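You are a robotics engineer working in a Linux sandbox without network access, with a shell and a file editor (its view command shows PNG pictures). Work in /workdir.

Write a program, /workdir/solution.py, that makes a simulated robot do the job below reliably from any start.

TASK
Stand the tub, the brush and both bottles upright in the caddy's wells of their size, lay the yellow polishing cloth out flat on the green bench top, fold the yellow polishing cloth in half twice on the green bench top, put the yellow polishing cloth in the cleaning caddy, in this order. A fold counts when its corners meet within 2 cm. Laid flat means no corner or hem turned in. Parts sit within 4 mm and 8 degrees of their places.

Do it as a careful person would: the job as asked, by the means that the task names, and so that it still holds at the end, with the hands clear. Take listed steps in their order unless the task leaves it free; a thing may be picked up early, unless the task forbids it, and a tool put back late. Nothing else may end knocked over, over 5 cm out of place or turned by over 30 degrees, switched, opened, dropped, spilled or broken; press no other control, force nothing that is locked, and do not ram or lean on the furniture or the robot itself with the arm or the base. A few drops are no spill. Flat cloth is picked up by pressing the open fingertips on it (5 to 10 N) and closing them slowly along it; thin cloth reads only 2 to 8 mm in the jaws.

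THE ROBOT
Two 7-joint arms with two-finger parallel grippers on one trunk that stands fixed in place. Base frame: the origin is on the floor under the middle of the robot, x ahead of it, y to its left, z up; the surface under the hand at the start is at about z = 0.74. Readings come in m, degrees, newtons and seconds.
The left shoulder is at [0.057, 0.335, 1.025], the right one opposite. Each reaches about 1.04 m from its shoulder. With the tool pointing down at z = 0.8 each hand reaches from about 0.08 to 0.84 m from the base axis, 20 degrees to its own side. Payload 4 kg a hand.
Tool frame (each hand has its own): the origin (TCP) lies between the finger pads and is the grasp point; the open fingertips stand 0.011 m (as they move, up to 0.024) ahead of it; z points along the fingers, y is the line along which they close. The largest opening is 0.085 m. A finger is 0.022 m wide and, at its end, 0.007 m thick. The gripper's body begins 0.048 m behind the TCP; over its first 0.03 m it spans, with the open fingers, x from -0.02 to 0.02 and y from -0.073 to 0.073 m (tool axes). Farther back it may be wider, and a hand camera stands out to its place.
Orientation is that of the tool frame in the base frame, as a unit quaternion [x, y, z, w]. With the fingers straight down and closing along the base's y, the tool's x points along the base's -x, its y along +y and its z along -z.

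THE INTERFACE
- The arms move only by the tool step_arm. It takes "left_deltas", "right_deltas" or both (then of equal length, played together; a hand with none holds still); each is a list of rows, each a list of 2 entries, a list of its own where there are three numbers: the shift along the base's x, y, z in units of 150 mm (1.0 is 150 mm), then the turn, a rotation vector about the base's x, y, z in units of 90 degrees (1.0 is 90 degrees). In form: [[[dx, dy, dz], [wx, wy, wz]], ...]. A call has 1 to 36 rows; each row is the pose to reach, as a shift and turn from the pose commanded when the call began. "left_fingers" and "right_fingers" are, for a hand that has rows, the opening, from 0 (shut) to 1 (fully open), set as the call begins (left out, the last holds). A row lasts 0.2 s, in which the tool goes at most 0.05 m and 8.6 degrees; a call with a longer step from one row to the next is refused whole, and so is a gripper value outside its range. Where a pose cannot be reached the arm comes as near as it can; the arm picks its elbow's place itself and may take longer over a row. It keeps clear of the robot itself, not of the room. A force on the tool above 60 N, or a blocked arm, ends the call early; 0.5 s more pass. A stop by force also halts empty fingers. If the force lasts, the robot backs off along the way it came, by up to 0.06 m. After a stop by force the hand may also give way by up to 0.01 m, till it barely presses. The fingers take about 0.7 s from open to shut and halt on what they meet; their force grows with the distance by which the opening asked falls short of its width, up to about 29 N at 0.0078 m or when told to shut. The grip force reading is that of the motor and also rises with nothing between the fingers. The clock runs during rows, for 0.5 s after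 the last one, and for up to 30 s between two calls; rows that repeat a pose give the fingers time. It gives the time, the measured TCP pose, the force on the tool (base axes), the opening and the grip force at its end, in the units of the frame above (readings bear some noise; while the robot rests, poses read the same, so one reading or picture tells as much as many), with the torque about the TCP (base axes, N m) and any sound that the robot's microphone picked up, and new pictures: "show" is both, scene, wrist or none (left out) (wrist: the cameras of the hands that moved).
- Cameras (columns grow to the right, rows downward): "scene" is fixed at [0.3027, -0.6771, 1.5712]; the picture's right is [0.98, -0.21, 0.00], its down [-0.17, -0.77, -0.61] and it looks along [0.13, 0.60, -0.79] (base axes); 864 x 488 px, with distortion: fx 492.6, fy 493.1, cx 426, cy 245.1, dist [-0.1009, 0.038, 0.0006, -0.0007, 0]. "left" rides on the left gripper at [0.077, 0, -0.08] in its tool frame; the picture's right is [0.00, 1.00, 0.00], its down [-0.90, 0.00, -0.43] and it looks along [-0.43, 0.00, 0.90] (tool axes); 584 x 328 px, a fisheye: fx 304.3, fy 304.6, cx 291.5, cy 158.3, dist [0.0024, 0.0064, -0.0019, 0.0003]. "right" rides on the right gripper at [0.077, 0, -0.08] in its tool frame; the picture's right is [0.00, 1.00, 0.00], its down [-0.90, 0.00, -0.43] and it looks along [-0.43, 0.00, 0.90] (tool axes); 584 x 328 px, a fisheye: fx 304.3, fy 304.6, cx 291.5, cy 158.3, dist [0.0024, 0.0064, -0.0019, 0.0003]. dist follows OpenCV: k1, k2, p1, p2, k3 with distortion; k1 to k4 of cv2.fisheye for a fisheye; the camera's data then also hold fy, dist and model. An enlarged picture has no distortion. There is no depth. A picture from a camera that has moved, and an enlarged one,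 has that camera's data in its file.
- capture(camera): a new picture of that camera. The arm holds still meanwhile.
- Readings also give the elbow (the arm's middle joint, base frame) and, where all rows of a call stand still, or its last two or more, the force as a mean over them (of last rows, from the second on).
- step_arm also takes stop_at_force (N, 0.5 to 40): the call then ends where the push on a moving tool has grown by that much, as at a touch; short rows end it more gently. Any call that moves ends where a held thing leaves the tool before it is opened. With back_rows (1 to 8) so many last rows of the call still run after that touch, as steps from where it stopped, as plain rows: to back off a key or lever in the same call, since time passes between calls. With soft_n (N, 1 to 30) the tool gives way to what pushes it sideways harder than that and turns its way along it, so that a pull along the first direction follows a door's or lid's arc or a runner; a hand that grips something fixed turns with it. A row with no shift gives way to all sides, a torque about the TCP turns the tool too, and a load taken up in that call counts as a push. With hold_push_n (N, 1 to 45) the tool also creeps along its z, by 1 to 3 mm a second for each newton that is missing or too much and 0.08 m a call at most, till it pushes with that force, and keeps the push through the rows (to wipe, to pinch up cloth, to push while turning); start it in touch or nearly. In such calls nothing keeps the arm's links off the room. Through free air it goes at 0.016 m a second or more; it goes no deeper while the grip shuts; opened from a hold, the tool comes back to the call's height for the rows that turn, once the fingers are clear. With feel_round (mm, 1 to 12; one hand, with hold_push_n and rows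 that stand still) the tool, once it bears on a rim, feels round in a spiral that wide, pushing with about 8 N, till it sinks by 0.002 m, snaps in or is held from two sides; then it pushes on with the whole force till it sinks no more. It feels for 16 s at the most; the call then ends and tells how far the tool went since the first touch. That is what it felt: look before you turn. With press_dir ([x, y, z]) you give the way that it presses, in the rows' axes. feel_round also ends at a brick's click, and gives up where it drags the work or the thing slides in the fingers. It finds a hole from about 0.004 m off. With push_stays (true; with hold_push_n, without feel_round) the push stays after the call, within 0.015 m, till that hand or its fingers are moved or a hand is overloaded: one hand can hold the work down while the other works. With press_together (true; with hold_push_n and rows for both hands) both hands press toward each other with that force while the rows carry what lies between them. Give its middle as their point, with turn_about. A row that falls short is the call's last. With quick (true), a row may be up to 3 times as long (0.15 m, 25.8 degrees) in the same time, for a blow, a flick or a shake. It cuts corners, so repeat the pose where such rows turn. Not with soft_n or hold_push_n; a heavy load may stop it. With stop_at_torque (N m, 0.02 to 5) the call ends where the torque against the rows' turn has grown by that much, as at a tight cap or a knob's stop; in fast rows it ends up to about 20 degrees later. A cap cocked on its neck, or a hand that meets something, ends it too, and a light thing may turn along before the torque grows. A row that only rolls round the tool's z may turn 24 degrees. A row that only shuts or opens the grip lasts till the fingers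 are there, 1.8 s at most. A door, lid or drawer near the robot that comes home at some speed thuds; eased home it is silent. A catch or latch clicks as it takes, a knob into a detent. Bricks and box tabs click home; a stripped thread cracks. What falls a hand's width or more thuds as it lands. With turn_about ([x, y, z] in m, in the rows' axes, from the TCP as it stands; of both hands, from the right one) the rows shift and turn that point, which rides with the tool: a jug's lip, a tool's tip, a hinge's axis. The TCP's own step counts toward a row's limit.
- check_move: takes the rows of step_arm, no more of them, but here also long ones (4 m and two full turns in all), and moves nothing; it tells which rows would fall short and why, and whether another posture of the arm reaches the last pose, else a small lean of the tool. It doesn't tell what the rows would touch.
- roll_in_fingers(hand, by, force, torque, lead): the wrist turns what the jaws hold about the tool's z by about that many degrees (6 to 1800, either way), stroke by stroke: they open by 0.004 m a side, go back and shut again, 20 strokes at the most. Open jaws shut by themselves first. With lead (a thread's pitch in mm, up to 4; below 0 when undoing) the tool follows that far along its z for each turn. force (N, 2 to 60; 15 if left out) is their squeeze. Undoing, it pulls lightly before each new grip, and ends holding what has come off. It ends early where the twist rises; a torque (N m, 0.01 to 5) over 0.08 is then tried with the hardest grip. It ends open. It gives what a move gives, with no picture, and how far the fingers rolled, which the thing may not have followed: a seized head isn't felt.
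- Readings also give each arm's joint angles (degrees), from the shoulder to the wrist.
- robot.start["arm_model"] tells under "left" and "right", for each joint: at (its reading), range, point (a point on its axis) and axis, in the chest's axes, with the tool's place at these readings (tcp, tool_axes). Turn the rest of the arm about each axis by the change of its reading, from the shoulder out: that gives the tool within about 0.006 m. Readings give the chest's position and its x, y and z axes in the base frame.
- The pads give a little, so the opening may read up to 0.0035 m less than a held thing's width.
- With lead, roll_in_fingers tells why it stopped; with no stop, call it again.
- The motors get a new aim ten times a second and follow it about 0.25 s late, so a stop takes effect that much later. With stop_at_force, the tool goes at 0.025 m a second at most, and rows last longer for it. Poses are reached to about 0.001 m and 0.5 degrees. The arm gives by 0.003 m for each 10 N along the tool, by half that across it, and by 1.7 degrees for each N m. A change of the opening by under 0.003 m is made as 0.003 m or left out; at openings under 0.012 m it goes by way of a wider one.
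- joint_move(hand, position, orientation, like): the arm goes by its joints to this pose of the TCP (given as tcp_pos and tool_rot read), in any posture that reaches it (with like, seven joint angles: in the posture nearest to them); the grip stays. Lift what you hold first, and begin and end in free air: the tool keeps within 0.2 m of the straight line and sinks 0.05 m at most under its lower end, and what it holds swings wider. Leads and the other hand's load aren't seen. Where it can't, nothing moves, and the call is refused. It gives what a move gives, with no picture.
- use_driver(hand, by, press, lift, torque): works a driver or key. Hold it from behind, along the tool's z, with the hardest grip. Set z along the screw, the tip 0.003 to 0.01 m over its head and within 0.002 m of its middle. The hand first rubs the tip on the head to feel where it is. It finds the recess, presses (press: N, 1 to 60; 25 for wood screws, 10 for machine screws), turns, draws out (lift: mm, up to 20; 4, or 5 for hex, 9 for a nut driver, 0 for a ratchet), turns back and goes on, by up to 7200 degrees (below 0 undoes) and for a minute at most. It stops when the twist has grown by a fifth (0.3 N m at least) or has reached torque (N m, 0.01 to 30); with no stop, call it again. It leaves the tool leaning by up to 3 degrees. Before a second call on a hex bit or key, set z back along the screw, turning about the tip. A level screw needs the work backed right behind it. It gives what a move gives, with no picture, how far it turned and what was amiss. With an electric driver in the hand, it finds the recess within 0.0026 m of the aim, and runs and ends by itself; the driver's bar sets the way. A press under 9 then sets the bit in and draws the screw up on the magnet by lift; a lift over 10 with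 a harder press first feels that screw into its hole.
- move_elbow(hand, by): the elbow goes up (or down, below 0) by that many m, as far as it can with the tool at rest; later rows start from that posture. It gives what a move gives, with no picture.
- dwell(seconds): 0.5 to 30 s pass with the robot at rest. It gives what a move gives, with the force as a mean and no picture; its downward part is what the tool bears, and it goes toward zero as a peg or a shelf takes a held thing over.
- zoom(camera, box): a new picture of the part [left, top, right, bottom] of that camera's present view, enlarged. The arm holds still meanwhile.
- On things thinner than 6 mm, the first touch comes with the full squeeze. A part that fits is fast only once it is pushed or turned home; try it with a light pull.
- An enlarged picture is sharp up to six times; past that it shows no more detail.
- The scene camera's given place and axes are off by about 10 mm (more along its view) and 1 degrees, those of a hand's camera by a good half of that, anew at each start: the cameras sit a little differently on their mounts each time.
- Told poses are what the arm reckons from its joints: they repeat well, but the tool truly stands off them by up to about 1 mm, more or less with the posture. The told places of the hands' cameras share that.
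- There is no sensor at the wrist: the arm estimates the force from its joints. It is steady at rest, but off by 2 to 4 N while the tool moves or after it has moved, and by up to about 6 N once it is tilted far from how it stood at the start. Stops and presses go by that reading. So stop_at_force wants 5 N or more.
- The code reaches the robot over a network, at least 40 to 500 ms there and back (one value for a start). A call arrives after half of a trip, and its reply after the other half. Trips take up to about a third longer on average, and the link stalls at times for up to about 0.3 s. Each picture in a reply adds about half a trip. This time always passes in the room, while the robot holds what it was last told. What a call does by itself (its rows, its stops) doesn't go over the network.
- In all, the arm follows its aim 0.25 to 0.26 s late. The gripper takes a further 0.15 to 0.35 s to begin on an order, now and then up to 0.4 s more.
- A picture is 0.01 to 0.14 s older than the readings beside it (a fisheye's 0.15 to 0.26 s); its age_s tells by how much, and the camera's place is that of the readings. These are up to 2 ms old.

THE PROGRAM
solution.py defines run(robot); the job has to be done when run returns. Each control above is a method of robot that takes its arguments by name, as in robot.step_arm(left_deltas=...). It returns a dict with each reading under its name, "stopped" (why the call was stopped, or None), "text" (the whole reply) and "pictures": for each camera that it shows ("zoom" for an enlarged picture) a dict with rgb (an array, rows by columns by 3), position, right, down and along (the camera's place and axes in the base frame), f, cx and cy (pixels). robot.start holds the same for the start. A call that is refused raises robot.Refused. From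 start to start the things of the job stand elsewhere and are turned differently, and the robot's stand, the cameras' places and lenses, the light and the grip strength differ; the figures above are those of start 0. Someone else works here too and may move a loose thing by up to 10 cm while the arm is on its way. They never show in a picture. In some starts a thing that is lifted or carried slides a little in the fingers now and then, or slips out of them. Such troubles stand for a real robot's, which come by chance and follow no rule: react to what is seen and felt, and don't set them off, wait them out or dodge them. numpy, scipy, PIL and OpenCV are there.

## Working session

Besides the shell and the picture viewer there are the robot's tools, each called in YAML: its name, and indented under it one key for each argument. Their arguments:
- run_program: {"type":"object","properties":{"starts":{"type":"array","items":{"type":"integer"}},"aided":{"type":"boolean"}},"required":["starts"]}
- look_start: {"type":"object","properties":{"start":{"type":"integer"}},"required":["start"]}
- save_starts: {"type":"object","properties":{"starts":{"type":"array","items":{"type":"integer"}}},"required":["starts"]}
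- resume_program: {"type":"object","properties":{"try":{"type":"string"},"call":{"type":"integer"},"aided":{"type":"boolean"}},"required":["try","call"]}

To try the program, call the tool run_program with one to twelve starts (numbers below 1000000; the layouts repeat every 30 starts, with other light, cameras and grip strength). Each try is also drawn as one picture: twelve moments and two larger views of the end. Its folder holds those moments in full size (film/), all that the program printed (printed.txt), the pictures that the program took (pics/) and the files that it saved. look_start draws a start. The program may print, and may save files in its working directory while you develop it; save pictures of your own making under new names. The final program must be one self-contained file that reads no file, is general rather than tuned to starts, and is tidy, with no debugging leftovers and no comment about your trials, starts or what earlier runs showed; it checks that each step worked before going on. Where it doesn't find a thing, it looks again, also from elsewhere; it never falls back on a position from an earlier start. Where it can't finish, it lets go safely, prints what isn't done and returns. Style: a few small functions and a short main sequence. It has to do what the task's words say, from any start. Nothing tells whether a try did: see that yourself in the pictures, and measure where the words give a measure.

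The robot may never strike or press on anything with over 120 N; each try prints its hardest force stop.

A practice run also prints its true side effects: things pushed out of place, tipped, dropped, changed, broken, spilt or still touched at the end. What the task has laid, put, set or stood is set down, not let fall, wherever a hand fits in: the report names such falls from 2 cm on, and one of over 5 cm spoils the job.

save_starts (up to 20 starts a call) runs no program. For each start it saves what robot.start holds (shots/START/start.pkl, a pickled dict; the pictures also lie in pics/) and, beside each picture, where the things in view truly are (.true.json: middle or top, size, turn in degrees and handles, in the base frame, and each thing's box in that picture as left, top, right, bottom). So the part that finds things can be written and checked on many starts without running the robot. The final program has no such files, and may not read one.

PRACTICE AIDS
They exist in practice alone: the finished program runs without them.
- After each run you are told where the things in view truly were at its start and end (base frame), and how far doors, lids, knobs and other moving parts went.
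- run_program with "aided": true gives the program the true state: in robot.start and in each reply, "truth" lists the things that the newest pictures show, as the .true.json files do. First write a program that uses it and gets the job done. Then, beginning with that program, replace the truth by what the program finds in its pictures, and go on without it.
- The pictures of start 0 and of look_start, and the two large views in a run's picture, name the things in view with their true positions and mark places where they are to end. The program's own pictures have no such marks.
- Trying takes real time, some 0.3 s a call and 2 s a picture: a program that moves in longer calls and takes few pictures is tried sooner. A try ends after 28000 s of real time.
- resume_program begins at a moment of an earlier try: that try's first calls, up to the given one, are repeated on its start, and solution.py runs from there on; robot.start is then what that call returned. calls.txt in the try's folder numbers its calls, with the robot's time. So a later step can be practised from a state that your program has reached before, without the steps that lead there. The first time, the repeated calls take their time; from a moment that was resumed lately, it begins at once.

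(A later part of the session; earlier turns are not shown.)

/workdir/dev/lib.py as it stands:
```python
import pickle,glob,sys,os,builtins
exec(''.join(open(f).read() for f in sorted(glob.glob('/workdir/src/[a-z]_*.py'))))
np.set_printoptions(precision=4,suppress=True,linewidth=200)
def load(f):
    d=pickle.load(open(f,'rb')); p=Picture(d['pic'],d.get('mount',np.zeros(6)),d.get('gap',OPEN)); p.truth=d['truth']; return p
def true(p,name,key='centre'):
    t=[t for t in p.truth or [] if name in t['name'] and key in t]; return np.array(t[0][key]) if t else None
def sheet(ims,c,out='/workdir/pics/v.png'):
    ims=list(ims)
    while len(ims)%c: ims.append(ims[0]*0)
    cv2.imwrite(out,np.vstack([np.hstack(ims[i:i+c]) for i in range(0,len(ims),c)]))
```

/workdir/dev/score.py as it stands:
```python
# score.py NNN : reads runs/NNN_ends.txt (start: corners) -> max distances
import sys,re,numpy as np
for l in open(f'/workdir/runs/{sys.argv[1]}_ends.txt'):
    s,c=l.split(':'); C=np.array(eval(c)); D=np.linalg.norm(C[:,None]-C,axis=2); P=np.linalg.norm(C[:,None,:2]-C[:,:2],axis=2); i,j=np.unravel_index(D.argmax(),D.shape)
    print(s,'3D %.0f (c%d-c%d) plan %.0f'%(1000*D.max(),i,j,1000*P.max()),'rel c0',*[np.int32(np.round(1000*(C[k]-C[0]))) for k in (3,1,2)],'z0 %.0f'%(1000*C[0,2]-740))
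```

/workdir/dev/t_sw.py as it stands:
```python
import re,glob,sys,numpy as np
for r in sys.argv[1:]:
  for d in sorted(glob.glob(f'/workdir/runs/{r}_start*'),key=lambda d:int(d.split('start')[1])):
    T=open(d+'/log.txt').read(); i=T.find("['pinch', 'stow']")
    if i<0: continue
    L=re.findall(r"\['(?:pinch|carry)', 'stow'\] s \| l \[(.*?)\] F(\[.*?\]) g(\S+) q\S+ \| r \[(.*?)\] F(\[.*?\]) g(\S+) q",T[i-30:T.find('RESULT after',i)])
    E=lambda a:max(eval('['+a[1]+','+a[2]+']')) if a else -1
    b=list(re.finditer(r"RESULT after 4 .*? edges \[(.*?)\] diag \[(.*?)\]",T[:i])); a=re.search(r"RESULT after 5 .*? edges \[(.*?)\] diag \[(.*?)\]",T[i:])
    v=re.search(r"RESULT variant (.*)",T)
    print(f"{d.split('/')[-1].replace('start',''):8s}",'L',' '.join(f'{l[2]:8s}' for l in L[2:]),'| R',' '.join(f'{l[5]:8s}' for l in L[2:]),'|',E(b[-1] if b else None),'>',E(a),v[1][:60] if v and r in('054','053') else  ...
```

run_program:
  starts: [217,219,222,223,224,225,226,229,230,231,232,237]

```text
start 217: the program ran to its end; ended at 1078 s after 445 calls; force stops 0; side effects: none; picture: runs/057_start217/film.png
truly, at the start (base frame, m): cleaning caddy middle [0.44, 0.168, 0.754], turned -88.0 degrees; green swab tub middle [0.268, 0.258, 0.78], turned -90.0 degrees; blue screen spray middle [0.268, 0.128, 0.792], turned -90.0 degrees; red keyboard brush middle [0.268, 0.19, 0.78], turned -90.0 degrees; orange dropper bottle middle [0.268, 0.07, 0.779], turned -90.0 degrees; yellow polishing cloth middle [0.395, -0.237, 0.759], its own corners [[0.462, -0.26, 0.741], [0.472, -0.166, 0.741], [0.305, -0.254, 0.741], [0.391, -0.363, 0.741]], 25% lying open; green bench top top [0.53, -0.255, 0.74], turned -90.0 degrees; cleaning caddy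 top [0.439, 0.202, 0.744], turned -88.0 degrees; bottle tray middle [0.268, 0.17, 0.744], turned -90.0 degrees
truly, at the end (base frame, m): cleaning caddy middle [0.44, 0.167, 0.754], turned -88.0 degrees; green swab tub middle [0.519, 0.059, 0.78], turned -90.0 degrees; blue screen spray middle [0.456, 0.057, 0.792], turned -90.0 degrees; red keyboard brush middle [0.402, 0.056, 0.78], turned -90.0 degrees; orange dropper bottle middle [0.355, 0.054, 0.779], turned -90.0 degrees; yellow polishing cloth middle [0.532, -0.214, 0.746], its own corners [[0.394, -0.31, 0.742], [0.622, -0.355, 0.742], [0.641, -0.083, 0.774], [0.403, -0.075, 0.754]], 73% lying open; green bench top top [0.53, -0.255, 0.74], turned -90.0 degrees; cleaning caddy top [0.439, 0.201, 0.744], turned -88.0 degrees

start 219: the program ran to its end; ended at 445 s after 194 calls; force stops 0; side effects: none; picture: runs/057_start219/film.png
truly, at the start (base frame, m): cleaning caddy middle [0.501, 0.158, 0.754], turned -88.0 degrees; green swab tub middle [0.311, 0.287, 0.78], turned -88.0 degrees; blue screen spray middle [0.315, 0.157, 0.792], turned -88.0 degrees; red keyboard brush middle [0.313, 0.219, 0.78], turned -88.0 degrees; orange dropper bottle middle [0.317, 0.099, 0.779], turned -88.0 degrees; yellow polishing cloth middle [0.445, -0.237, 0.759], its own corners [[0.512, -0.26, 0.741], [0.522, -0.166, 0.741], [0.355, -0.254, 0.741], [0.441, -0.363, 0.741]], 25% lying open; green bench top top [0.58, -0.255, 0.74], turned -90.0 degrees; cleaning caddy top [0.501, 0.192, 0.744], turned -88.0 degrees; bottle tray middle [0.314, 0.199, 0.744], turned -88.0 degrees
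truly, at the end (base frame, m): cleaning caddy middle [0.502, 0.158, 0.754], turned -88.0 degrees; green swab tub middle [0.581, 0.05, 0.78], turned -89.0 degrees; blue screen spray middle [0.517, 0.048, 0.792], turned -88.0 degrees; red keyboard brush middle [0.463, 0.047, 0.78], turned -89.0 degrees; orange dropper bottle middle [0.417, 0.045, 0.779], turned -89.0 degrees; yellow polishing cloth middle [0.542, 0.202, 0.753], its own corners [[0.604, 0.121, 0.763], [0.602, 0.126, 0.776], [0.594, 0.118, 0.77], [0.606, 0.13, 0.763]], 23% lying open; green bench top top [0.58, -0.255, 0.74], turned -90.0 degrees; cleaning caddy top [0.501, 0.192, 0.744], turned -88.0 degrees; bottle tray middle [0.314, 0.199, 0.744], turned -88.0 degrees

start 222: the program ran to its end; ended at 520 s after 217 calls; force stops 0; side effects: none; picture: runs/057_start222/film.png
truly, at the start (base frame, m): cleaning caddy middle [0.443, 0.207, 0.754], turned -91.0 degrees; green swab tub middle [0.257, 0.243, 0.78], turned -93.0 degrees; blue screen spray middle [0.25, 0.113, 0.792], turned -93.0 degrees; red keyboard brush middle [0.253, 0.175, 0.78], turned -93.0 degrees; orange dropper bottle middle [0.247, 0.055, 0.779], turned -93.0 degrees; yellow polishing cloth middle [0.395, -0.237, 0.759], its own corners [[0.462, -0.26, 0.741], [0.472, -0.166, 0.741], [0.305, -0.254, 0.741], [0.391, -0.363, 0.741]], 25% lying open; green bench top top [0.53, -0.255, 0.74], turned -90.0 degrees; cleaning caddy top [0.443, 0.241, 0.744], turned -91.0 degrees; bottle tray middle [0.252, 0.155, 0.744], turned -93.0 degrees
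truly, at the end (base frame, m): cleaning caddy middle [0.443, 0.207, 0.754], turned -91.0 degrees; green swab tub middle [0.518, 0.096, 0.78], turned -93.0 degrees; blue screen spray middle [0.452, 0.098, 0.792], turned -93.0 degrees; red keyboard brush middle [0.399, 0.099, 0.78], turned -93.0 degrees; orange dropper bottle middle [0.353, 0.1, 0.779], turned -93.0 degrees; yellow polishing cloth middle [0.478, 0.255, 0.752], its own corners [[0.546, 0.19, 0.764], [0.548, 0.188, 0.778], [0.541, 0.177, 0.764], [0.546, 0.201, 0.765]], 23% lying open; green bench top top [0.53, -0.255, 0.74], turned -90.0 degrees; cleaning caddy top [0.443, 0.241, 0.744], turned -91.0 degrees; bottle tray middle [0.252, 0.155, 0.744], turned -93.0 degrees

start 223: the program ran to its end; ended at 506 s after 204 calls; force stops 0; side effects: none; picture: runs/057_start223/film.png
truly, at the start (base frame, m): cleaning caddy middle [0.495, 0.158, 0.754], turned -91.0 degrees; green swab tub middle [0.308, 0.288, 0.78], turned -90.0 degrees; blue screen spray middle [0.309, 0.158, 0.792], turned -90.0 degrees; red keyboard brush middle [0.308, 0.22, 0.78], turned -90.0 degrees; orange dropper bottle middle [0.309, 0.1, 0.779], turned -90.0 degrees; yellow polishing cloth middle [0.445, -0.237, 0.759], its own corners [[0.512, -0.26, 0.741], [0.522, -0.166, 0.741], [0.355, -0.254, 0.741], [0.441, -0.363, 0.741]], 25% lying open; green bench top top [0.58, -0.255, 0.74], turned -90.0 degrees; cleaning caddy top [0.496, 0.192, 0.744], turned -91.0 degrees; bottle tray middle [0.308, 0.2, 0.744], turned -90.0 degrees
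truly, at the end (base frame, m): cleaning caddy middle [0.495, 0.158, 0.754], turned -91.0 degrees; green swab tub middle [0.567, 0.046, 0.78], turned -90.0 degrees; blue screen spray middle [0.504, 0.047, 0.792], turned -90.0 degrees; red keyboard brush middle [0.449, 0.049, 0.78], turned -90.0 degrees; orange dropper bottle middle [0.403, 0.05, 0.779], turned -90.0 degrees; yellow polishing cloth middle [0.528, 0.203, 0.75], its own corners [[0.594, 0.119, 0.752], [0.593, 0.127, 0.763], [0.597, 0.131, 0.765], [0.593, 0.122, 0.75]], 24% lying open; green bench top top [0.58, -0.255, 0.74], turned -90.0 degrees; cleaning caddy top [0.495, 0.192, 0.744], turned -91.0 degrees; bottle tray middle [0.308, 0.2, 0.744], turned -90.0 degrees

start 224: the program ran to its end; ended at 517 s after 197 calls; force stops 0; side effects: none; picture: runs/057_start224/film.png
truly, at the start (base frame, m): cleaning caddy middle [0.444, 0.074, 0.754], turned -91.0 degrees; green swab tub middle [0.265, 0.16, 0.78], turned -96.0 degrees; blue screen spray middle [0.251, 0.03, 0.792], turned -96.0 degrees; red keyboard brush middle [0.257, 0.092, 0.78], turned -96.0 degrees; orange dropper bottle middle [0.244, -0.027, 0.779], turned -96.0 degrees; yellow polishing cloth middle [0.395, -0.337, 0.759], its own corners [[0.462, -0.36, 0.741], [0.472, -0.266, 0.741], [0.305, -0.354, 0.741], [0.391, -0.463, 0.741]], 25% lying open; green bench top top [0.53, -0.355, 0.74], turned -90.0 degrees; cleaning caddy top [0.445, 0.108, 0.744], turned -91.0 degrees; bottle tray middle [0.255, 0.072, 0.744], turned -96.0 degrees
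truly, at the end (base frame, m): cleaning caddy middle [0.444, 0.074, 0.754], turned -91.0 degrees; green swab tub middle [0.519, -0.037, 0.78], turned -96.0 degrees; blue screen spray middle [0.456, -0.035, 0.792], turned -97.0 degrees; red keyboard brush middle [0.402, -0.036, 0.78], turned -96.0 degrees; orange dropper bottle middle [0.356, -0.034, 0.779], turned -96.0 degrees; yellow polishing cloth middle [0.48, 0.116, 0.751], its own corners [[0.547, 0.033, 0.757], [0.547, 0.04, 0.765], [0.545, 0.041, 0.766], [0.545, 0.039, 0.754]], 24% lying open; green bench top top [0.53, -0.355, 0.74], turned -90.0 degrees; cleaning caddy top [0.445, 0.108, 0.744], turned -91.0 degrees; bottle tray middle [0.255, 0.072, 0.744], turned -96.0 degrees

start 225: the program ran to its end; ended at 455 s after 197 calls; force stops 0; side effects: none; picture: runs/057_start225/film.png
truly, at the start (base frame, m): cleaning caddy middle [0.499, 0.114, 0.754], turned -90.0 degrees; green swab tub middle [0.324, 0.199, 0.78], turned -91.0 degrees; blue screen spray middle [0.32, 0.069, 0.792], turned -91.0 degrees; red keyboard brush middle [0.322, 0.131, 0.78], turned -91.0 degrees; orange dropper bottle middle [0.319, 0.011, 0.779], turned -91.0 degrees; yellow polishing cloth middle [0.445, -0.287, 0.759], its own corners [[0.512, -0.31, 0.741], [0.522, -0.216, 0.741], [0.355, -0.304, 0.741], [0.441, -0.413, 0.741]], 25% lying open; green bench top top [0.58, -0.305, 0.74], turned -90.0 degrees; cleaning caddy top [0.5, 0.148, 0.744], turned -90.0 degrees; bottle tray middle [0.321, 0.111, 0.744], turned -91.0 degrees
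truly, at the end (base frame, m): cleaning caddy middle [0.5, 0.114, 0.754], turned -90.0 degrees; green swab tub middle [0.575, 0.005, 0.78], turned -92.0 degrees; blue screen spray middle [0.512, 0.004, 0.792], turned -92.0 degrees; red keyboard brush middle [0.457, 0.005, 0.78], turned -92.0 degrees; orange dropper bottle middle [0.411, 0.005, 0.779], turned -91.0 degrees; yellow polishing cloth middle [0.535, 0.161, 0.751], its own corners [[0.6, 0.076, 0.756], [0.602, 0.084, 0.764], [0.592, 0.093, 0.77], [0.597, 0.081, 0.752]], 24% lying open; green bench top top [0.58, -0.305, 0.74], turned -90.0 degrees; cleaning caddy top [0.5, 0.148, 0.744], turned -90.0 degrees; bottle tray middle [0.321, 0.111, 0.744], turned -91.0 degrees

start 226: the program ran to its end; ended at 552 s after 198 calls; force stops 0; side effects: none; picture: runs/057_start226/film.png
truly, at the start (base frame, m): cleaning caddy middle [0.449, 0.189, 0.754], turned -92.0 degrees; green swab tub middle [0.268, 0.269, 0.78], turned -97.0 degrees; blue screen spray middle [0.253, 0.14, 0.792], turned -97.0 degrees; red keyboard brush middle [0.26, 0.202, 0.78], turned -97.0 degrees; orange dropper bottle middle [0.247, 0.082, 0.779], turned -97.0 degrees; yellow polishing cloth middle [0.395, -0.237, 0.759], its own corners [[0.462, -0.26, 0.741], [0.472, -0.166, 0.741], [0.305, -0.254, 0.741], [0.391, -0.363, 0.741]], 25% lying open; green bench top top [0.53, -0.255, 0.74], turned -90.0 degrees; cleaning caddy top [0.45, 0.223, 0.744], turned -92.0 degrees; bottle tray middle [0.258, 0.182, 0.744], turned -97.0 degrees
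truly, at the end (base frame, m): cleaning caddy middle [0.449, 0.189, 0.754], turned -92.0 degrees; green swab tub middle [0.522, 0.078, 0.78], turned -97.0 degrees; blue screen spray middle [0.458, 0.079, 0.792], turned -97.0 degrees; red keyboard brush middle [0.404, 0.08, 0.78], turned -97.0 degrees; orange dropper bottle middle [0.358, 0.081, 0.779], turned -97.0 degrees; yellow polishing cloth middle [0.485, 0.23, 0.751], its own corners [[0.55, 0.146, 0.758], [0.549, 0.156, 0.766], [0.549, 0.157, 0.769], [0.55, 0.151, 0.755]], 24% lying open; green bench top top [0.53, -0.255, 0.74], turned -90.0 degrees; cleaning caddy top [0.45, 0.223, 0.744], turned -92.0 degrees; bottle tray middle [0.258, 0.182, 0.744], turned -97.0 degrees

start 229: the program ran to its end; ended at 507 s after 197 calls; force stops 0; side effects: none; picture: runs/057_start229/film.png
truly, at the start (base frame, m): cleaning caddy middle [0.545, 0.138, 0.754], turned -92.0 degrees; green swab tub middle [0.369, 0.236, 0.78], turned -91.0 degrees; blue screen spray middle [0.367, 0.106, 0.792], turned -91.0 degrees; red keyboard brush middle [0.368, 0.168, 0.78], turned -91.0 degrees; orange dropper bottle middle [0.367, 0.048, 0.779], turned -91.0 degrees; yellow polishing cloth middle [0.495, -0.287, 0.759], its own corners [[0.562, -0.31, 0.741], [0.572, -0.216, 0.741], [0.405, -0.304, 0.741], [0.491, -0.413, 0.741]], 25% lying open; green bench top top [0.63, -0.305, 0.74], turned -90.0 degrees; cleaning caddy top [0.547, 0.172, 0.744], turned -92.0 degrees; bottle tray middle [0.368, 0.148, 0.744], turned -91.0 degrees
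truly, at the end (base frame, m): cleaning caddy middle [0.545, 0.138, 0.754], turned -92.0 degrees; green swab tub middle [0.617, 0.024, 0.78], turned -91.0 degrees; blue screen spray middle [0.553, 0.027, 0.792], turned -91.0 degrees; red keyboard brush middle [0.499, 0.03, 0.78], turned -91.0 degrees; orange dropper bottle middle [0.454, 0.031, 0.779], turned -91.0 degrees; yellow polishing cloth middle [0.589, 0.178, 0.752], its own corners [[0.645, 0.1, 0.77], [0.644, 0.104, 0.775], [0.635, 0.098, 0.767], [0.647, 0.106, 0.769]], 23% lying open; green bench top top [0.63, -0.305, 0.74], turned -90.0 degrees; cleaning caddy top [0.547, 0.172, 0.744], turned -92.0 degrees; bottle tray middle [0.368, 0.148, 0.744], turned -91.0 degrees

start 230: the program ran to its end; ended at 443 s after 194 calls; force stops 0; side effects: none; picture: runs/057_start230/film.png
truly, at the start (base frame, m): cleaning caddy middle [0.499, 0.206, 0.754], turned -90.0 degrees; green swab tub middle [0.304, 0.243, 0.78], turned -85.0 degrees; blue screen spray middle [0.315, 0.114, 0.792], turned -85.0 degrees; red keyboard brush middle [0.31, 0.175, 0.78], turned -85.0 degrees; orange dropper bottle middle [0.319, 0.056, 0.779], turned -85.0 degrees; yellow polishing cloth middle [0.445, -0.237, 0.759], its own corners [[0.512, -0.26, 0.741], [0.522, -0.166, 0.741], [0.355, -0.254, 0.741], [0.441, -0.363, 0.741]], 25% lying open; green bench top top [0.58, -0.255, 0.74], turned -90.0 degrees; cleaning caddy top [0.499, 0.24, 0.744], turned -90.0 degrees; bottle tray middle [0.312, 0.156, 0.744], turned -85.0 degrees
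truly, at the end (base frame, m): cleaning caddy middle [0.499, 0.206, 0.754], turned -90.0 degrees; green swab tub middle [0.575, 0.095, 0.78], turned -85.0 degrees; blue screen spray middle [0.51, 0.095, 0.792], turned -92.0 degrees; red keyboard brush middle [0.455, 0.096, 0.78], turned -86.0 degrees; orange dropper bottle middle [0.409, 0.096, 0.779], turned -86.0 degrees; yellow polishing cloth middle [0.537, 0.25, 0.752], its own corners [[0.602, 0.18, 0.771], [0.598, 0.182, 0.781], [0.592, 0.173, 0.77], [0.602, 0.195, 0.776]], 24% lying open; green bench top top [0.58, -0.255, 0.74], turned -90.0 degrees; cleaning caddy top [0.499, 0.24, 0.744], turned -90.0 degrees; bottle tray middle [0.311, 0.156, 0.744], turned -85.0 degrees

start 231: the program ran to its end; ended at 472 s after 197 calls; force stops 0; side effects: none; picture: runs/057_start231/film.png
truly, at the start (base frame, m): cleaning caddy middle [0.542, 0.121, 0.754], turned -92.0 degrees; green swab tub middle [0.369, 0.242, 0.78], turned -90.0 degrees; blue screen spray middle [0.369, 0.112, 0.792], turned -90.0 degrees; red keyboard brush middle [0.369, 0.174, 0.78], turned -90.0 degrees; orange dropper bottle middle [0.369, 0.054, 0.779], turned -90.0 degrees; yellow polishing cloth middle [0.495, -0.287, 0.759], its own corners [[0.562, -0.31, 0.741], [0.572, -0.216, 0.741], [0.405, -0.304, 0.741], [0.491, -0.413, 0.741]], 25% lying open; green bench top top [0.63, -0.305, 0.74], turned -90.0 degrees; cleaning caddy top [0.543, 0.155, 0.744], turned -92.0 degrees; bottle tray middle [0.369, 0.154, 0.744], turned -90.0 degrees
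truly, at the end (base frame, m): cleaning caddy middle [0.542, 0.121, 0.754], turned -92.0 degrees; green swab tub middle [0.614, 0.008, 0.78], turned -90.0 degrees; blue screen spray middle [0.55, 0.011, 0.792], turned -90.0 degrees; red keyboard brush middle [0.496, 0.013, 0.78], turned -90.0 degrees; orange dropper bottle middle [0.45, 0.015, 0.779], turned -90.0 degrees; yellow polishing cloth middle [0.584, 0.156, 0.752], its own corners [[0.643, 0.072, 0.761], [0.643, 0.072, 0.766], [0.643, 0.07, 0.768], [0.643, 0.076, 0.756]], 23% lying open; green bench top top [0.63, -0.305, 0.74], turned -90.0 degrees; cleaning caddy top [0.543, 0.155, 0.744], turned -92.0 degrees; bottle tray middle [0.369, 0.154, 0.744], turned -90.0 degrees

start 232: the program ran to its end; ended at 648 s after 260 calls; force stops 0; side effects: none; picture: runs/057_start232/film.png
truly, at the start (base frame, m): cleaning caddy middle [0.454, 0.161, 0.754], turned -90.0 degrees; green swab tub middle [0.269, 0.282, 0.78], turned -97.0 degrees; blue screen spray middle [0.254, 0.153, 0.792], turned -97.0 degrees; red keyboard brush middle [0.261, 0.215, 0.78], turned -97.0 degrees; orange dropper bottle middle [0.248, 0.096, 0.779], turned -97.0 degrees; yellow polishing cloth middle [0.395, -0.237, 0.759], its own corners [[0.462, -0.26, 0.741], [0.472, -0.166, 0.741], [0.305, -0.254, 0.741], [0.391, -0.363, 0.741]], 25% lying open; green bench top top [0.53, -0.255, 0.74], turned -90.0 degrees; cleaning caddy top [0.453, 0.195, 0.744], turned -90.0 degrees; bottle tray middle [0.259, 0.195, 0.744], turned -97.0 degrees
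truly, at the end (base frame, m): cleaning caddy middle [0.454, 0.161, 0.754], turned -90.0 degrees; green swab tub middle [0.531, 0.052, 0.78], turned -97.0 degrees; blue screen spray middle [0.467, 0.052, 0.792], turned -97.0 degrees; red keyboard brush middle [0.413, 0.052, 0.78], turned -97.0 degrees; orange dropper bottle middle [0.367, 0.052, 0.779], turned -96.0 degrees; yellow polishing cloth middle [0.493, 0.209, 0.754], its own corners [[0.569, 0.149, 0.782], [0.55, 0.144, 0.762], [0.557, 0.133, 0.764], [0.535, 0.139, 0.752]], 23% lying open; green bench top top [0.53, -0.255, 0.74], turned -90.0 degrees; cleaning caddy top [0.454, 0.195, 0.744], turned -90.0 degrees; bottle tray middle [0.259, 0.195, 0.744], turned -97.0 degrees

start 237: the program ran to its end; ended at 1068 s after 428 calls; force stops 0; side effects: none; picture: runs/057_start237/film.png
truly, at the start (base frame, m): cleaning caddy middle [0.45, 0.105, 0.754], turned -90.0 degrees; green swab tub middle [0.277, 0.22, 0.78], turned -91.0 degrees; blue screen spray middle [0.276, 0.09, 0.792], turned -91.0 degrees; red keyboard brush middle [0.276, 0.152, 0.78], turned -91.0 degrees; orange dropper bottle middle [0.275, 0.032, 0.779], turned -91.0 degrees; yellow polishing cloth middle [0.395, -0.287, 0.759], its own corners [[0.462, -0.31, 0.741], [0.472, -0.216, 0.741], [0.305, -0.304, 0.741], [0.391, -0.413, 0.741]], 25% lying open; green bench top top [0.53, -0.305, 0.74], turned -90.0 degrees; cleaning caddy top [0.449, 0.139, 0.744], turned -90.0 degrees; bottle tray middle [0.276, 0.132, 0.744], turned -91.0 degrees
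truly, at the end (base frame, m): cleaning caddy middle [0.45, 0.105, 0.754], turned -90.0 degrees; green swab tub middle [0.526, -0.003, 0.78], turned -91.0 degrees; blue screen spray middle [0.462, -0.004, 0.792], turned -91.0 degrees; red keyboard brush middle [0.408, -0.004, 0.78], turned -91.0 degrees; orange dropper bottle middle [0.362, -0.006, 0.779], turned -91.0 degrees; yellow polishing cloth middle [0.579, -0.204, 0.761], its own corners [[0.583, -0.223, 0.742], [0.593, -0.292, 0.745], [0.501, -0.206, 0.741], [0.543, -0.145, 0.741]], 21% lying open; green bench top top [0.53, -0.305, 0.74], turned -90.0 degrees; cleaning caddy top [0.449, 0.139, 0.744], turned -90.0 degrees
```

```bash
cd /workdir && cat > runs/057_ends.txt <<'E'
217:[[0.394, -0.31, 0.742], [0.622, -0.355, 0.742], [0.641, -0.083, 0.774], [0.403, -0.075, 0.754]]
219:[[0.604, 0.121, 0.763], [0.602, 0.126, 0.776], [0.594, 0.118, 0.77], [0.606, 0.13, 0.763]]
222:[[0.546, 0.19, 0.764], [0.548, 0.188, 0.778], [0.541, 0.177, 0.764], [0.546, 0.201, 0.765]]
223:[[0.594, 0.119, 0.752], [0.593, 0.127, 0.763], [0.597, 0.131, 0.765], [0.593, 0.122, 0.75]]
224:[[0.547, 0.033, 0.757], [0.547, 0.04, 0.765], [0.545, 0.041, 0.766], [0.545, 0.039, 0.754]]
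225:[[0.6, 0.076, 0.756], [0.602, 0.084, 0.764], [0.592, 0.093, 0.77], [0.597, 0.081, 0.752]]
226:[[0.55, 0.146, 0.758], [0.549, 0.156, 0.766], [0.549, 0.157, 0.769], [0.55, 0.151, 0.755]]
229:[[0.645, 0.1, 0.77], [0.644, 0.104, 0.775], [0.635, 0.098, 0.767], [0.647, 0.106, 0.769]]
230:[[0.602, 0.18, 0.771], [0.598, 0.182, 0.781], [0.592, 0.173, 0.77], [0.602, 0.195, 0.776]]
231:[[0.643, 0.072, 0.761], [0.643, 0.072, 0.766], [0.643, 0.07, 0.768], [0.643, 0.076, 0.756]]
232:[[0.569, 0.149, 0.782], [0.55, 0.144, 0.762], [0.557, 0.133, 0.764], [0.535, 0.139, 0.752]]
237:[[0.583, -0.223, 0.742], [0.593, -0.292, 0.745], [0.501, -0.206, 0.741], [0.543, -0.145, 0.741]]
E
python3 dev/score.py 057; for s in 217 237 232 222; do echo == $s; grep -hE "RESULT after|Trying|Not done|RESULT   (pinched|aim|in caddy|relief)" runs/057_start$s/log.txt runs/057_start$s/printed.txt | cut -c1-110 | head -60; done
```

```text
217 3D 356 (c1-c3) plan 355 rel c0 [  9 235  12] [228 -45   0] [247 227  32] z0 2
219 3D 18 (c2-c3) plan 17 rel c0 [2 9 0] [-2  5 13] [-10  -3   7] z0 23
222 3D 25 (c2-c3) plan 25 rel c0 [ 0 11  1] [ 2 -2 14] [ -5 -13   0] z0 24
223 3D 18 (c0-c2) plan 12 rel c0 [-1  3 -2] [-1  8 11] [ 3 12 13] z0 12
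224 3D 12 (c0-c2) plan 8 rel c0 [-2  6 -3] [0 7 8] [-2  8  9] z0 17
225 3D 23 (c0-c2) plan 19 rel c0 [-3  5 -4] [2 8 8] [-8 17 14] z0 16
226 3D 16 (c0-c2) plan 11 rel c0 [ 0  5 -3] [-1 10  8] [-1 11 11] z0 18
229 3D 15 (c2-c3) plan 14 rel c0 [ 2  6 -1] [-1  4  5] [-10  -2  -3] z0 30
230 3D 25 (c2-c3) plan 24 rel c0 [ 0 15  5] [-4  2 10] [-10  -7  -1] z0 31
231 3D 13 (c2-c3) plan 6 rel c0 [ 0  4 -5] [0 0 5] [ 0 -2  7] z0 21
232 3D 46 (c0-c3) plan 35 rel c0 [-34 -10 -30] [-19  -5 -20] [-12 -16 -18] z0 42
237 3D 155 (c1-c3) plan 155 rel c0 [-40  78  -1] [ 10 -69   3] [-82  17  -1] z0 2
== 217
RESULT   relief 75
RESULT after 0 30 [175 221 213  46] [25 25 21 20] 
RESULT   aim [[0, -1], [-41, 22]]
RESULT   pinched [0.0021, 0.0023]
RESULT   relief 19
RESULT after 1 32 [289 290 317 308] [10  3  9 16] 
RESULT   pinched [0.0028, 0.0021]
RESULT   relief 8
RESULT after 2 33 [313 311 307 305] [ 3  8  2 13] 
RESULT   pinched [0.0021, 0.0023]
RESULT   relief 9
RESULT after 2 34 [306 291 315 314] [ 6  5  5 14] 
RESULT   pinched [0.0023, 0.0016]
RESULT   relief 7
RESULT after 2 35 [312 307 312 314] [4 6 5 9] 
RESULT   pinched [0.0028, 0.0023]
RESULT   relief 7
RESULT after 3 36 [157 311 154 319] [1 1 7 8] 
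RESULT   aim [[1, 0]]
RESULT   pinched [0.0044, 0.0032]
RESULT   aim [[5, 5]]
RESULT   relief 11
RESULT after 4 40 [169 157 155 160] [ 2  3  4 14] 
RESULT   pinched [0.0021]
RESULT   relief 64
RESULT after 0 42 [116 193 159 277] [13 30 23 22] 
RESULT   aim [[6, 1], [43, 16], [-23, 4], [-51, 18]]
RESULT   pinched [0.0021, 0.0037]
RESULT   relief 27
RESULT after 1 45 [281 238 391  10] [17 62 40 32] 
RESULT   aim [[-30, -35], [-6, -1]]
RESULT   pinched [0.0037, 0.0032]
RESULT   relief 13
RESULT after 1 48 [298 180 312 195] [11 12 27 15] 
RESULT   aim [[-4, -1], [33, 5]]
RESULT   pinched [0.0028, 0.0028]
RESULT   relief 23
RESULT after 1 50 [293 279 265 168] [ 9  8 33 16] 
RESULT   pinched [0.0012]
RESULT   relief 60
RESULT after 0 52 [133 227 123 210] [17 14  9 27] 
RESULT   aim [[-7, 53], [-11, -12]]
RESULT   pinched [0.0023, 0.0037]
RESULT   relief 21
RESULT after 1 54 [206 308  78 319] [ 5  9  7 41] 
RESULT   aim [[-4, 0], [-45, -20]]
RESULT   pinched [0.0028, 0.0044]
RESULT   relief 25
RESULT after 1 58 [294 221 282 110] [12  5 15 15] 
RESULT   aim [[-3, -1], [-25, -24], [6, 56]]
RESULT   pinched [0.0028, 0.0039]
RESULT   relief 57
RESULT after 1 62 [263 178 186 124] [29 27 18 30] 
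RESULT   pinched [0.0023]
RESULT   relief 50
RESULT after 0 64 [ 78 239 162 291] [ 7 29 11 22] 
RESULT   aim [[-5, -4], [-25, 29]]
RESULT   pinched [0.0021, 0.0023]
RESULT   relief 32
RESULT after 1 66 [388  24 327 335] [38 22 16 37] 
== 237
RESULT   relief 74
RESULT after 0 30 [162 232 232  48] [21 40 24 19] 
RESULT   aim [[1, -2], [-39, 22]]
RESULT   pinched [0.002, 0.0029]
RESULT   relief 18
RESULT after 1 32 [285 290 318 312] [ 6  4 10 13] 
RESULT   pinched [0.0023, 0.002]
RESULT   relief 6
RESULT after 2 33 [313 305 311 311] [ 4  7  5 14] 
RESULT   pinched [0.0023, 0.0023]
RESULT   relief 8
RESULT after 2 34 [304 303 315 315] [ 2  6  6 13] 
RESULT   pinched [0.0023, 0.0023]
RESULT   relief 6
RESULT after 2 35 [315 307 310 309] [ 2  9  7 15] 
RESULT   aim [[0, 1]]
RESULT   pinched [0.0023, 0.0029]
RESULT   relief 6
RESULT after 1 37 [297 270 322 256] [ 2  3 18 11] 
RESULT   pinched [0.0023, 0.0032]
RESULT   relief 9
RESULT after 2 38 [315 310 313 298] [ 5  9 19  2] 
RESULT   pinched [0.002, 0.0023]
RESULT   relief 5
RESULT after 2 39 [312 312 317 308] [9 3 9 4] 
RESULT   pinched [0.0023, 0.0023]
RESULT   relief 5
RESULT after 3 40 [158 306 152 314] [2 7 6 5] 
RESULT   aim [[2, 1]]
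RESULT   pinched [0.0029, 0.0101]
RESULT   aim [[-4, 7]]
RESULT   relief 37
RESULT after 4 44 [157 163 155 164] [6 3 2 2] 
RESULT   pinched [0.0013]
RESULT   relief 51
RESULT after 0 46 [117 181 150 184] [21 15 26 14] 
RESULT   aim [[-5, -3], [0, 49]]
RESULT   pinched [0.0023, 0.0036]
RESULT   relief 16
RESULT after 1 49 [202 154 268 240] [24 18 21 15] 
RESULT   aim [[-2, 7], [-33, 16]]
RESULT   pinched [0.002, 0.0029]
RESULT   relief 14
RESULT after 1 51 [132 307 206 294] [ 7 17 19 15] 
RESULT   aim [[-5, 3]]
RESULT   pinched [0.002, 0.0032]
RESULT   relief 36
RESULT after 1 53 [291 284 276 205] [11 13 32 11] 
RESULT   pinched [0.0]
Trying again: a pinch took no cloth
RESULT   relief 36
RESULT after 0 55 [292 280 274 207] [11 11 32 11] 
RESULT   aim [[0, -3]]
RESULT   pinched [0.0029, 0.0032]
RESULT   relief 21
RESULT after 1 58 [363 201 133 166] [40 14  4 20] 
RESULT   aim [[0, 3]]
RESULT   pinched [0.0016, 0.0032]
RESULT   relief 31
RESULT after 1 61 [301 160 206 188] [41 31 17 35] 
== 232
RESULT   relief 79
RESULT after 0 30 [174 222 214  49] [26 25 20 20] 
RESULT   aim [[0, -1], [-39, 21]]
RESULT   pinched [0.002, 0.0024]
RESULT   relief 9
RESULT after 1 32 [297 304 313 308] [ 7  3  7 13] 
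RESULT   pinched [0.0028, 0.0024]
RESULT   relief 6
RESULT after 2 33 [315 306 309 308] [ 3 12  8  5] 
RESULT   pinched [0.0024, 0.0024]
RESULT   relief 8
RESULT after 2 34 [308 294 314 313] [5 7 6 9] 
RESULT   pinched [0.0028, 0.0024]
RESULT   relief 8
RESULT after 2 35 [314 309 304 303] [ 7  8 12  8] 
RESULT   aim [[-5, 5]]
RESULT   pinched [0.0015, 0.0032]
RESULT   relief 14
RESULT after 1 37 [267 291 284 261] [ 5  7 22 19] 
RESULT   pinched [0.0028, 0.0028]
RESULT   relief 7
RESULT after 2 38 [314 307 304 307] [ 2 10 11  4] 
RESULT   pinched [0.0028, 0.0028]
RESULT   relief 6
RESULT after 3 39 [155 308 156 312] [2 2 5 8] 
RESULT   aim [[-1, 4]]
RESULT   pinched [0.0043, 0.0024]
RESULT   aim [[3, 2]]
RESULT   relief 10
RESULT after 4 43 [154 152 158 163] [1 1 3 4] 
RESULT   pinched [0.0064, 0.014]
RESULT   relief 24
RESULT after 5 47 [178 140 162 153] [ 3  7  2 19] 
RESULT   in caddy [-32 -76] [123  99]
== 222
RESULT   relief 74
RESULT after 0 30 [174 220 212  47] [26 24 20 20] 
RESULT   aim [[0, -1], [-41, 21]]
RESULT   pinched [0.002, 0.0026]
RESULT   relief 8
RESULT after 1 34 [297 302 313 309] [ 6  3  8 13] 
RESULT   pinched [0.0023, 0.0023]
RESULT   relief 6
RESULT after 2 35 [312 309 308 306] [ 2 11  7 12] 
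RESULT   pinched [0.002, 0.002]
RESULT   relief 7
RESULT after 2 36 [304 302 313 311] [4 8 6 9] 
RESULT   pinched [0.0023, 0.0023]
RESULT   relief 6
RESULT after 3 37 [156 312 153 315] [ 1  3 10  6] 
RESULT   aim [[0, 10]]
RESULT   pinched [0.004, 0.004]
RESULT   aim [[8, 6]]
RESULT   relief 9
RESULT after 4 41 [157 156 156 163] [7 3 4 3] 
RESULT   pinched [0.0076, 0.0109]
RESULT   relief 12
RESULT after 5 45 [178 146 159 150] [17  8  7  4] 
RESULT   in caddy [-38 -74] [113 109]
```

```bash
cd /workdir && cat dev/aft.py; for s in 219 223 224 225 226 229 230 231; do echo == $s $(grep -hE "RESULT after|Trying|Not done" runs/057_start$s/log.txt | cut -c14-70 | tr '\n' '|'); done; python3 dev/t_sw.py 057; python3 dev/aft.py 057 217:1+2+3+4+5+6 237:1+2+3+4+5+6 222:1+2+3+4+5+6
```

```text
# aft.py run start:idx,... [half] -> rectified views (x up) at 'RESULT after' looks
exec(open('/workdir/dev/lib.py').read()); import re
ims=[]; half=float(sys.argv[3]) if len(sys.argv)>3 else .2; W=int(sys.argv[4]) if len(sys.argv)>4 else 400
for spec in sys.argv[2].split(','):
    s,idx=spec.split(':'); d=f'/workdir/runs/{sys.argv[1]}_start{s}'; A=re.findall(r'RESULT after (\d) (\d+)',open(d+'/log.txt').read())
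    for i in (range(len(A)) if idx=='*' else map(int,idx.split('+'))):
        p=load(glob.glob(f'{d}/{int(A[i][1]):03d}_*.pkl')[0]); o=trace_cloth(p,.743)[0]; c=(o.min(0)+o.max(0))/2; st=2*half/W
        g=grid(c,half,st)[::-1,::-1][:W,:W]; im=np.uint8(np.clip(p.sample(p.rgb,g,.743),0,255))[:,:,::-1].copy(); px=lambda xy:(int((c[1]+half-xy[1])/st),int((c[0]+half-xy[0])/st))
        C=true(p,'cloth','own_corners')
        if C is not None:
            for k,q in enumerate(C): cv2.circle(im,px(q),2,(0,0,255),-1); cv2.putText(im,str(k),px(q),0,.5,(255,0,0),1)
        cv2.putText(im,f'{s}:{i} after {A[i][0]}',(4,14),0,.5,(0,0,255),1); ims.append(im)
sheet(ims,int(sys.argv[5]) if len(sys.argv)>5 else 4)
== 219 0 29 [173 220 211 52] [24 29 21 20] |1 31 [294 301 314 307] [ 6 4 9 14] |2 32 [313 311 312 313] [1 6 6 3] |3 33 [312 156 321 157] [1 6 5 1] |4 37 [158 158 158 162] [3 3 4 1] |5 41 [170 141 157 147] [3 4 3 5] |
== 223 0 34 [181 222 210 45] [27 29 21 19] |1 36 [297 302 312 308] [11 4 8 17] |2 37 [312 311 311 311] [4 8 9 6] |3 38 [156 312 155 320] [2 1 7 6] |4 42 [154 156 158 159] [2 1 2 4] |5 46 [166 147 155 153] [1 4 5 3] |
== 224 0 30 [167 222 219 51] [23 30 22 19] |1 32 [290 301 315 306] [ 7 3 11 13] |2 33 [312 310 310 312] [2 6 5 4] |3 34 [157 310 155 321] [1 1 7 6] |4 38 [156 155 157 159] [1 3 2 2] |5 42 [164 146 157 151] [3 6 5 2] |
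== 225 0 30 [176 223 212 46] [28 27 21 20] |1 32 [303 311 312 306] [ 3 4 8 13] |2 33 [316 313 304 303] [4 7 8 5] |3 34 [156 311 154 322] [ 1 1 10 4] |4 38 [160 159 155 161] [2 4 3 6] |5 42 [166 144 157 150] [5 4 4 2] |
== 226 0 30 [174 222 213 47] [26 25 22 20] |1 32 [294 303 315 305] [ 6 3 8 14] |2 33 [313 309 307 307] [3 9 5 4] |3 34 [155 313 154 318] [1 1 6 3] |4 38 [155 156 157 159] [1 3 2 2] |5 42 [167 148 157 150] [1 6 5 4] |
== 229 0 30 [174 221 213 48] [26 26 21 20] |1 32 [273 314 282 300] [ 3 8 28 8] |2 33 [314 311 311 312] [3 5 6 4] |3 34 [156 312 154 322] [2 1 7 5] |4 38 [166 158 156 159] [5 2 5 5] |5 42 [166 144 159 139] [2 3 5 2] |
== 230 0 29 [179 220 208 46] [27 28 20 19] |1 31 [288 295 313 312] [11 6 8 14] |2 32 [312 310 309 311] [2 6 5 7] |3 33 [311 154 319 156] [1 7 5 1] |4 37 [159 157 156 160] [4 3 3 2] |5 41 [171 149 157 136] [2 3 3 5] |
== 231 0 30 [172 222 215 47] [25 26 22 20] |1 32 [288 284 315 312] [ 7 4 10 13] |2 33 [315 310 309 312] [2 6 4 6] |3 34 [156 312 154 320] [1 1 7 4] |4 38 [162 158 155 158] [7 3 3 4] |5 42 [167 141 161 143] [1 3 4 3] |
057_219  L 7.2/17   6.4/15   6.4/14   6.4/14   | R 10.7/37  10.7/24  10.7/24  10.7/24  | -1 > -1 
057_222  L 8.9/17   7.6/13   7.3/13   7.3/12   | R 11.2/29  10.9/28  10.9/28  10.9/27  | -1 > -1 
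057_223  L 6.7/17   6.1/14   6.1/10   6.4/10   | R 8.1/25   7.5/24   7.2/22   7.2/22   | -1 > -1 
057_224  L 6.0/13   6.0/13   5.6/13   6.0/13   | R 8.5/26   8.1/24   8.1/23   8.1/24   | -1 > -1 
057_225  L 11.3/16  6.7/17   6.0/14   6.5/15   | R 7.9/15   6.7/12   6.7/12   6.7/12   | -1 > -1 
057_226  L 5.5/24   6.0/12   6.0/12   6.0/12   | R 7.5/28   8.5/20   8.5/19   8.5/19   | -1 > -1 
057_229  L 7.1/23   6.5/20   6.5/19   6.5/19   | R 6.8/26   6.8/24   6.8/24   6.8/24   | -1 > -1 
057_230  L 11.2/20  8.0/18   6.8/14   6.8/14   | R 15.2/22  10.4/30  8.0/17   8.0/16   | -1 > -1 
057_231  L 11.9/18  10.1/12  10.1/12  9.5/12   | R 14.0/12  10.1/16  10.1/12  9.5/11   | -1 > -1 
057_232  L 7.1/18   6.4/14   6.0/13   6.0/13   | R 13.6/25  14.0/25  13.6/25  13.6/25  | -1 > -1 Traceback (most recent call last):
  File "/workdir/dev/aft.py", line 3, in <module>
    ims=[]; half=float(sys.argv[3]) if len(sys.argv)>3 else .2; W=int(sys.argv[4]) if len(sys.argv)>4 else 400
                 ~~~~~^^^^^^^^^^^^^
ValueError: could not convert string to float: '237:1+2+3+4+5+6'
```

View /workdir/pics/v.png

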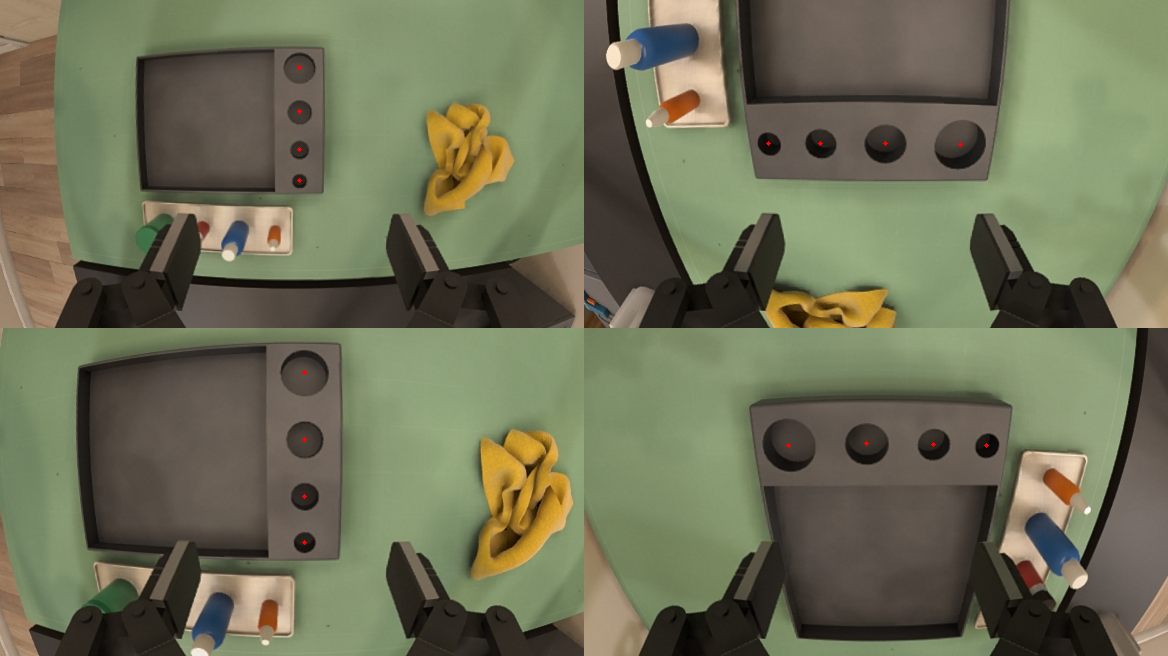

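```bash
cd /workdir && python3 dev/aft.py 057 217:1+2+3+4+5+6,237:1+2+3+4+8+9,222:1+2+3+4+5+6,232:1+2+3+4+6+9 .2 300 6
```

```text
(no output)
```

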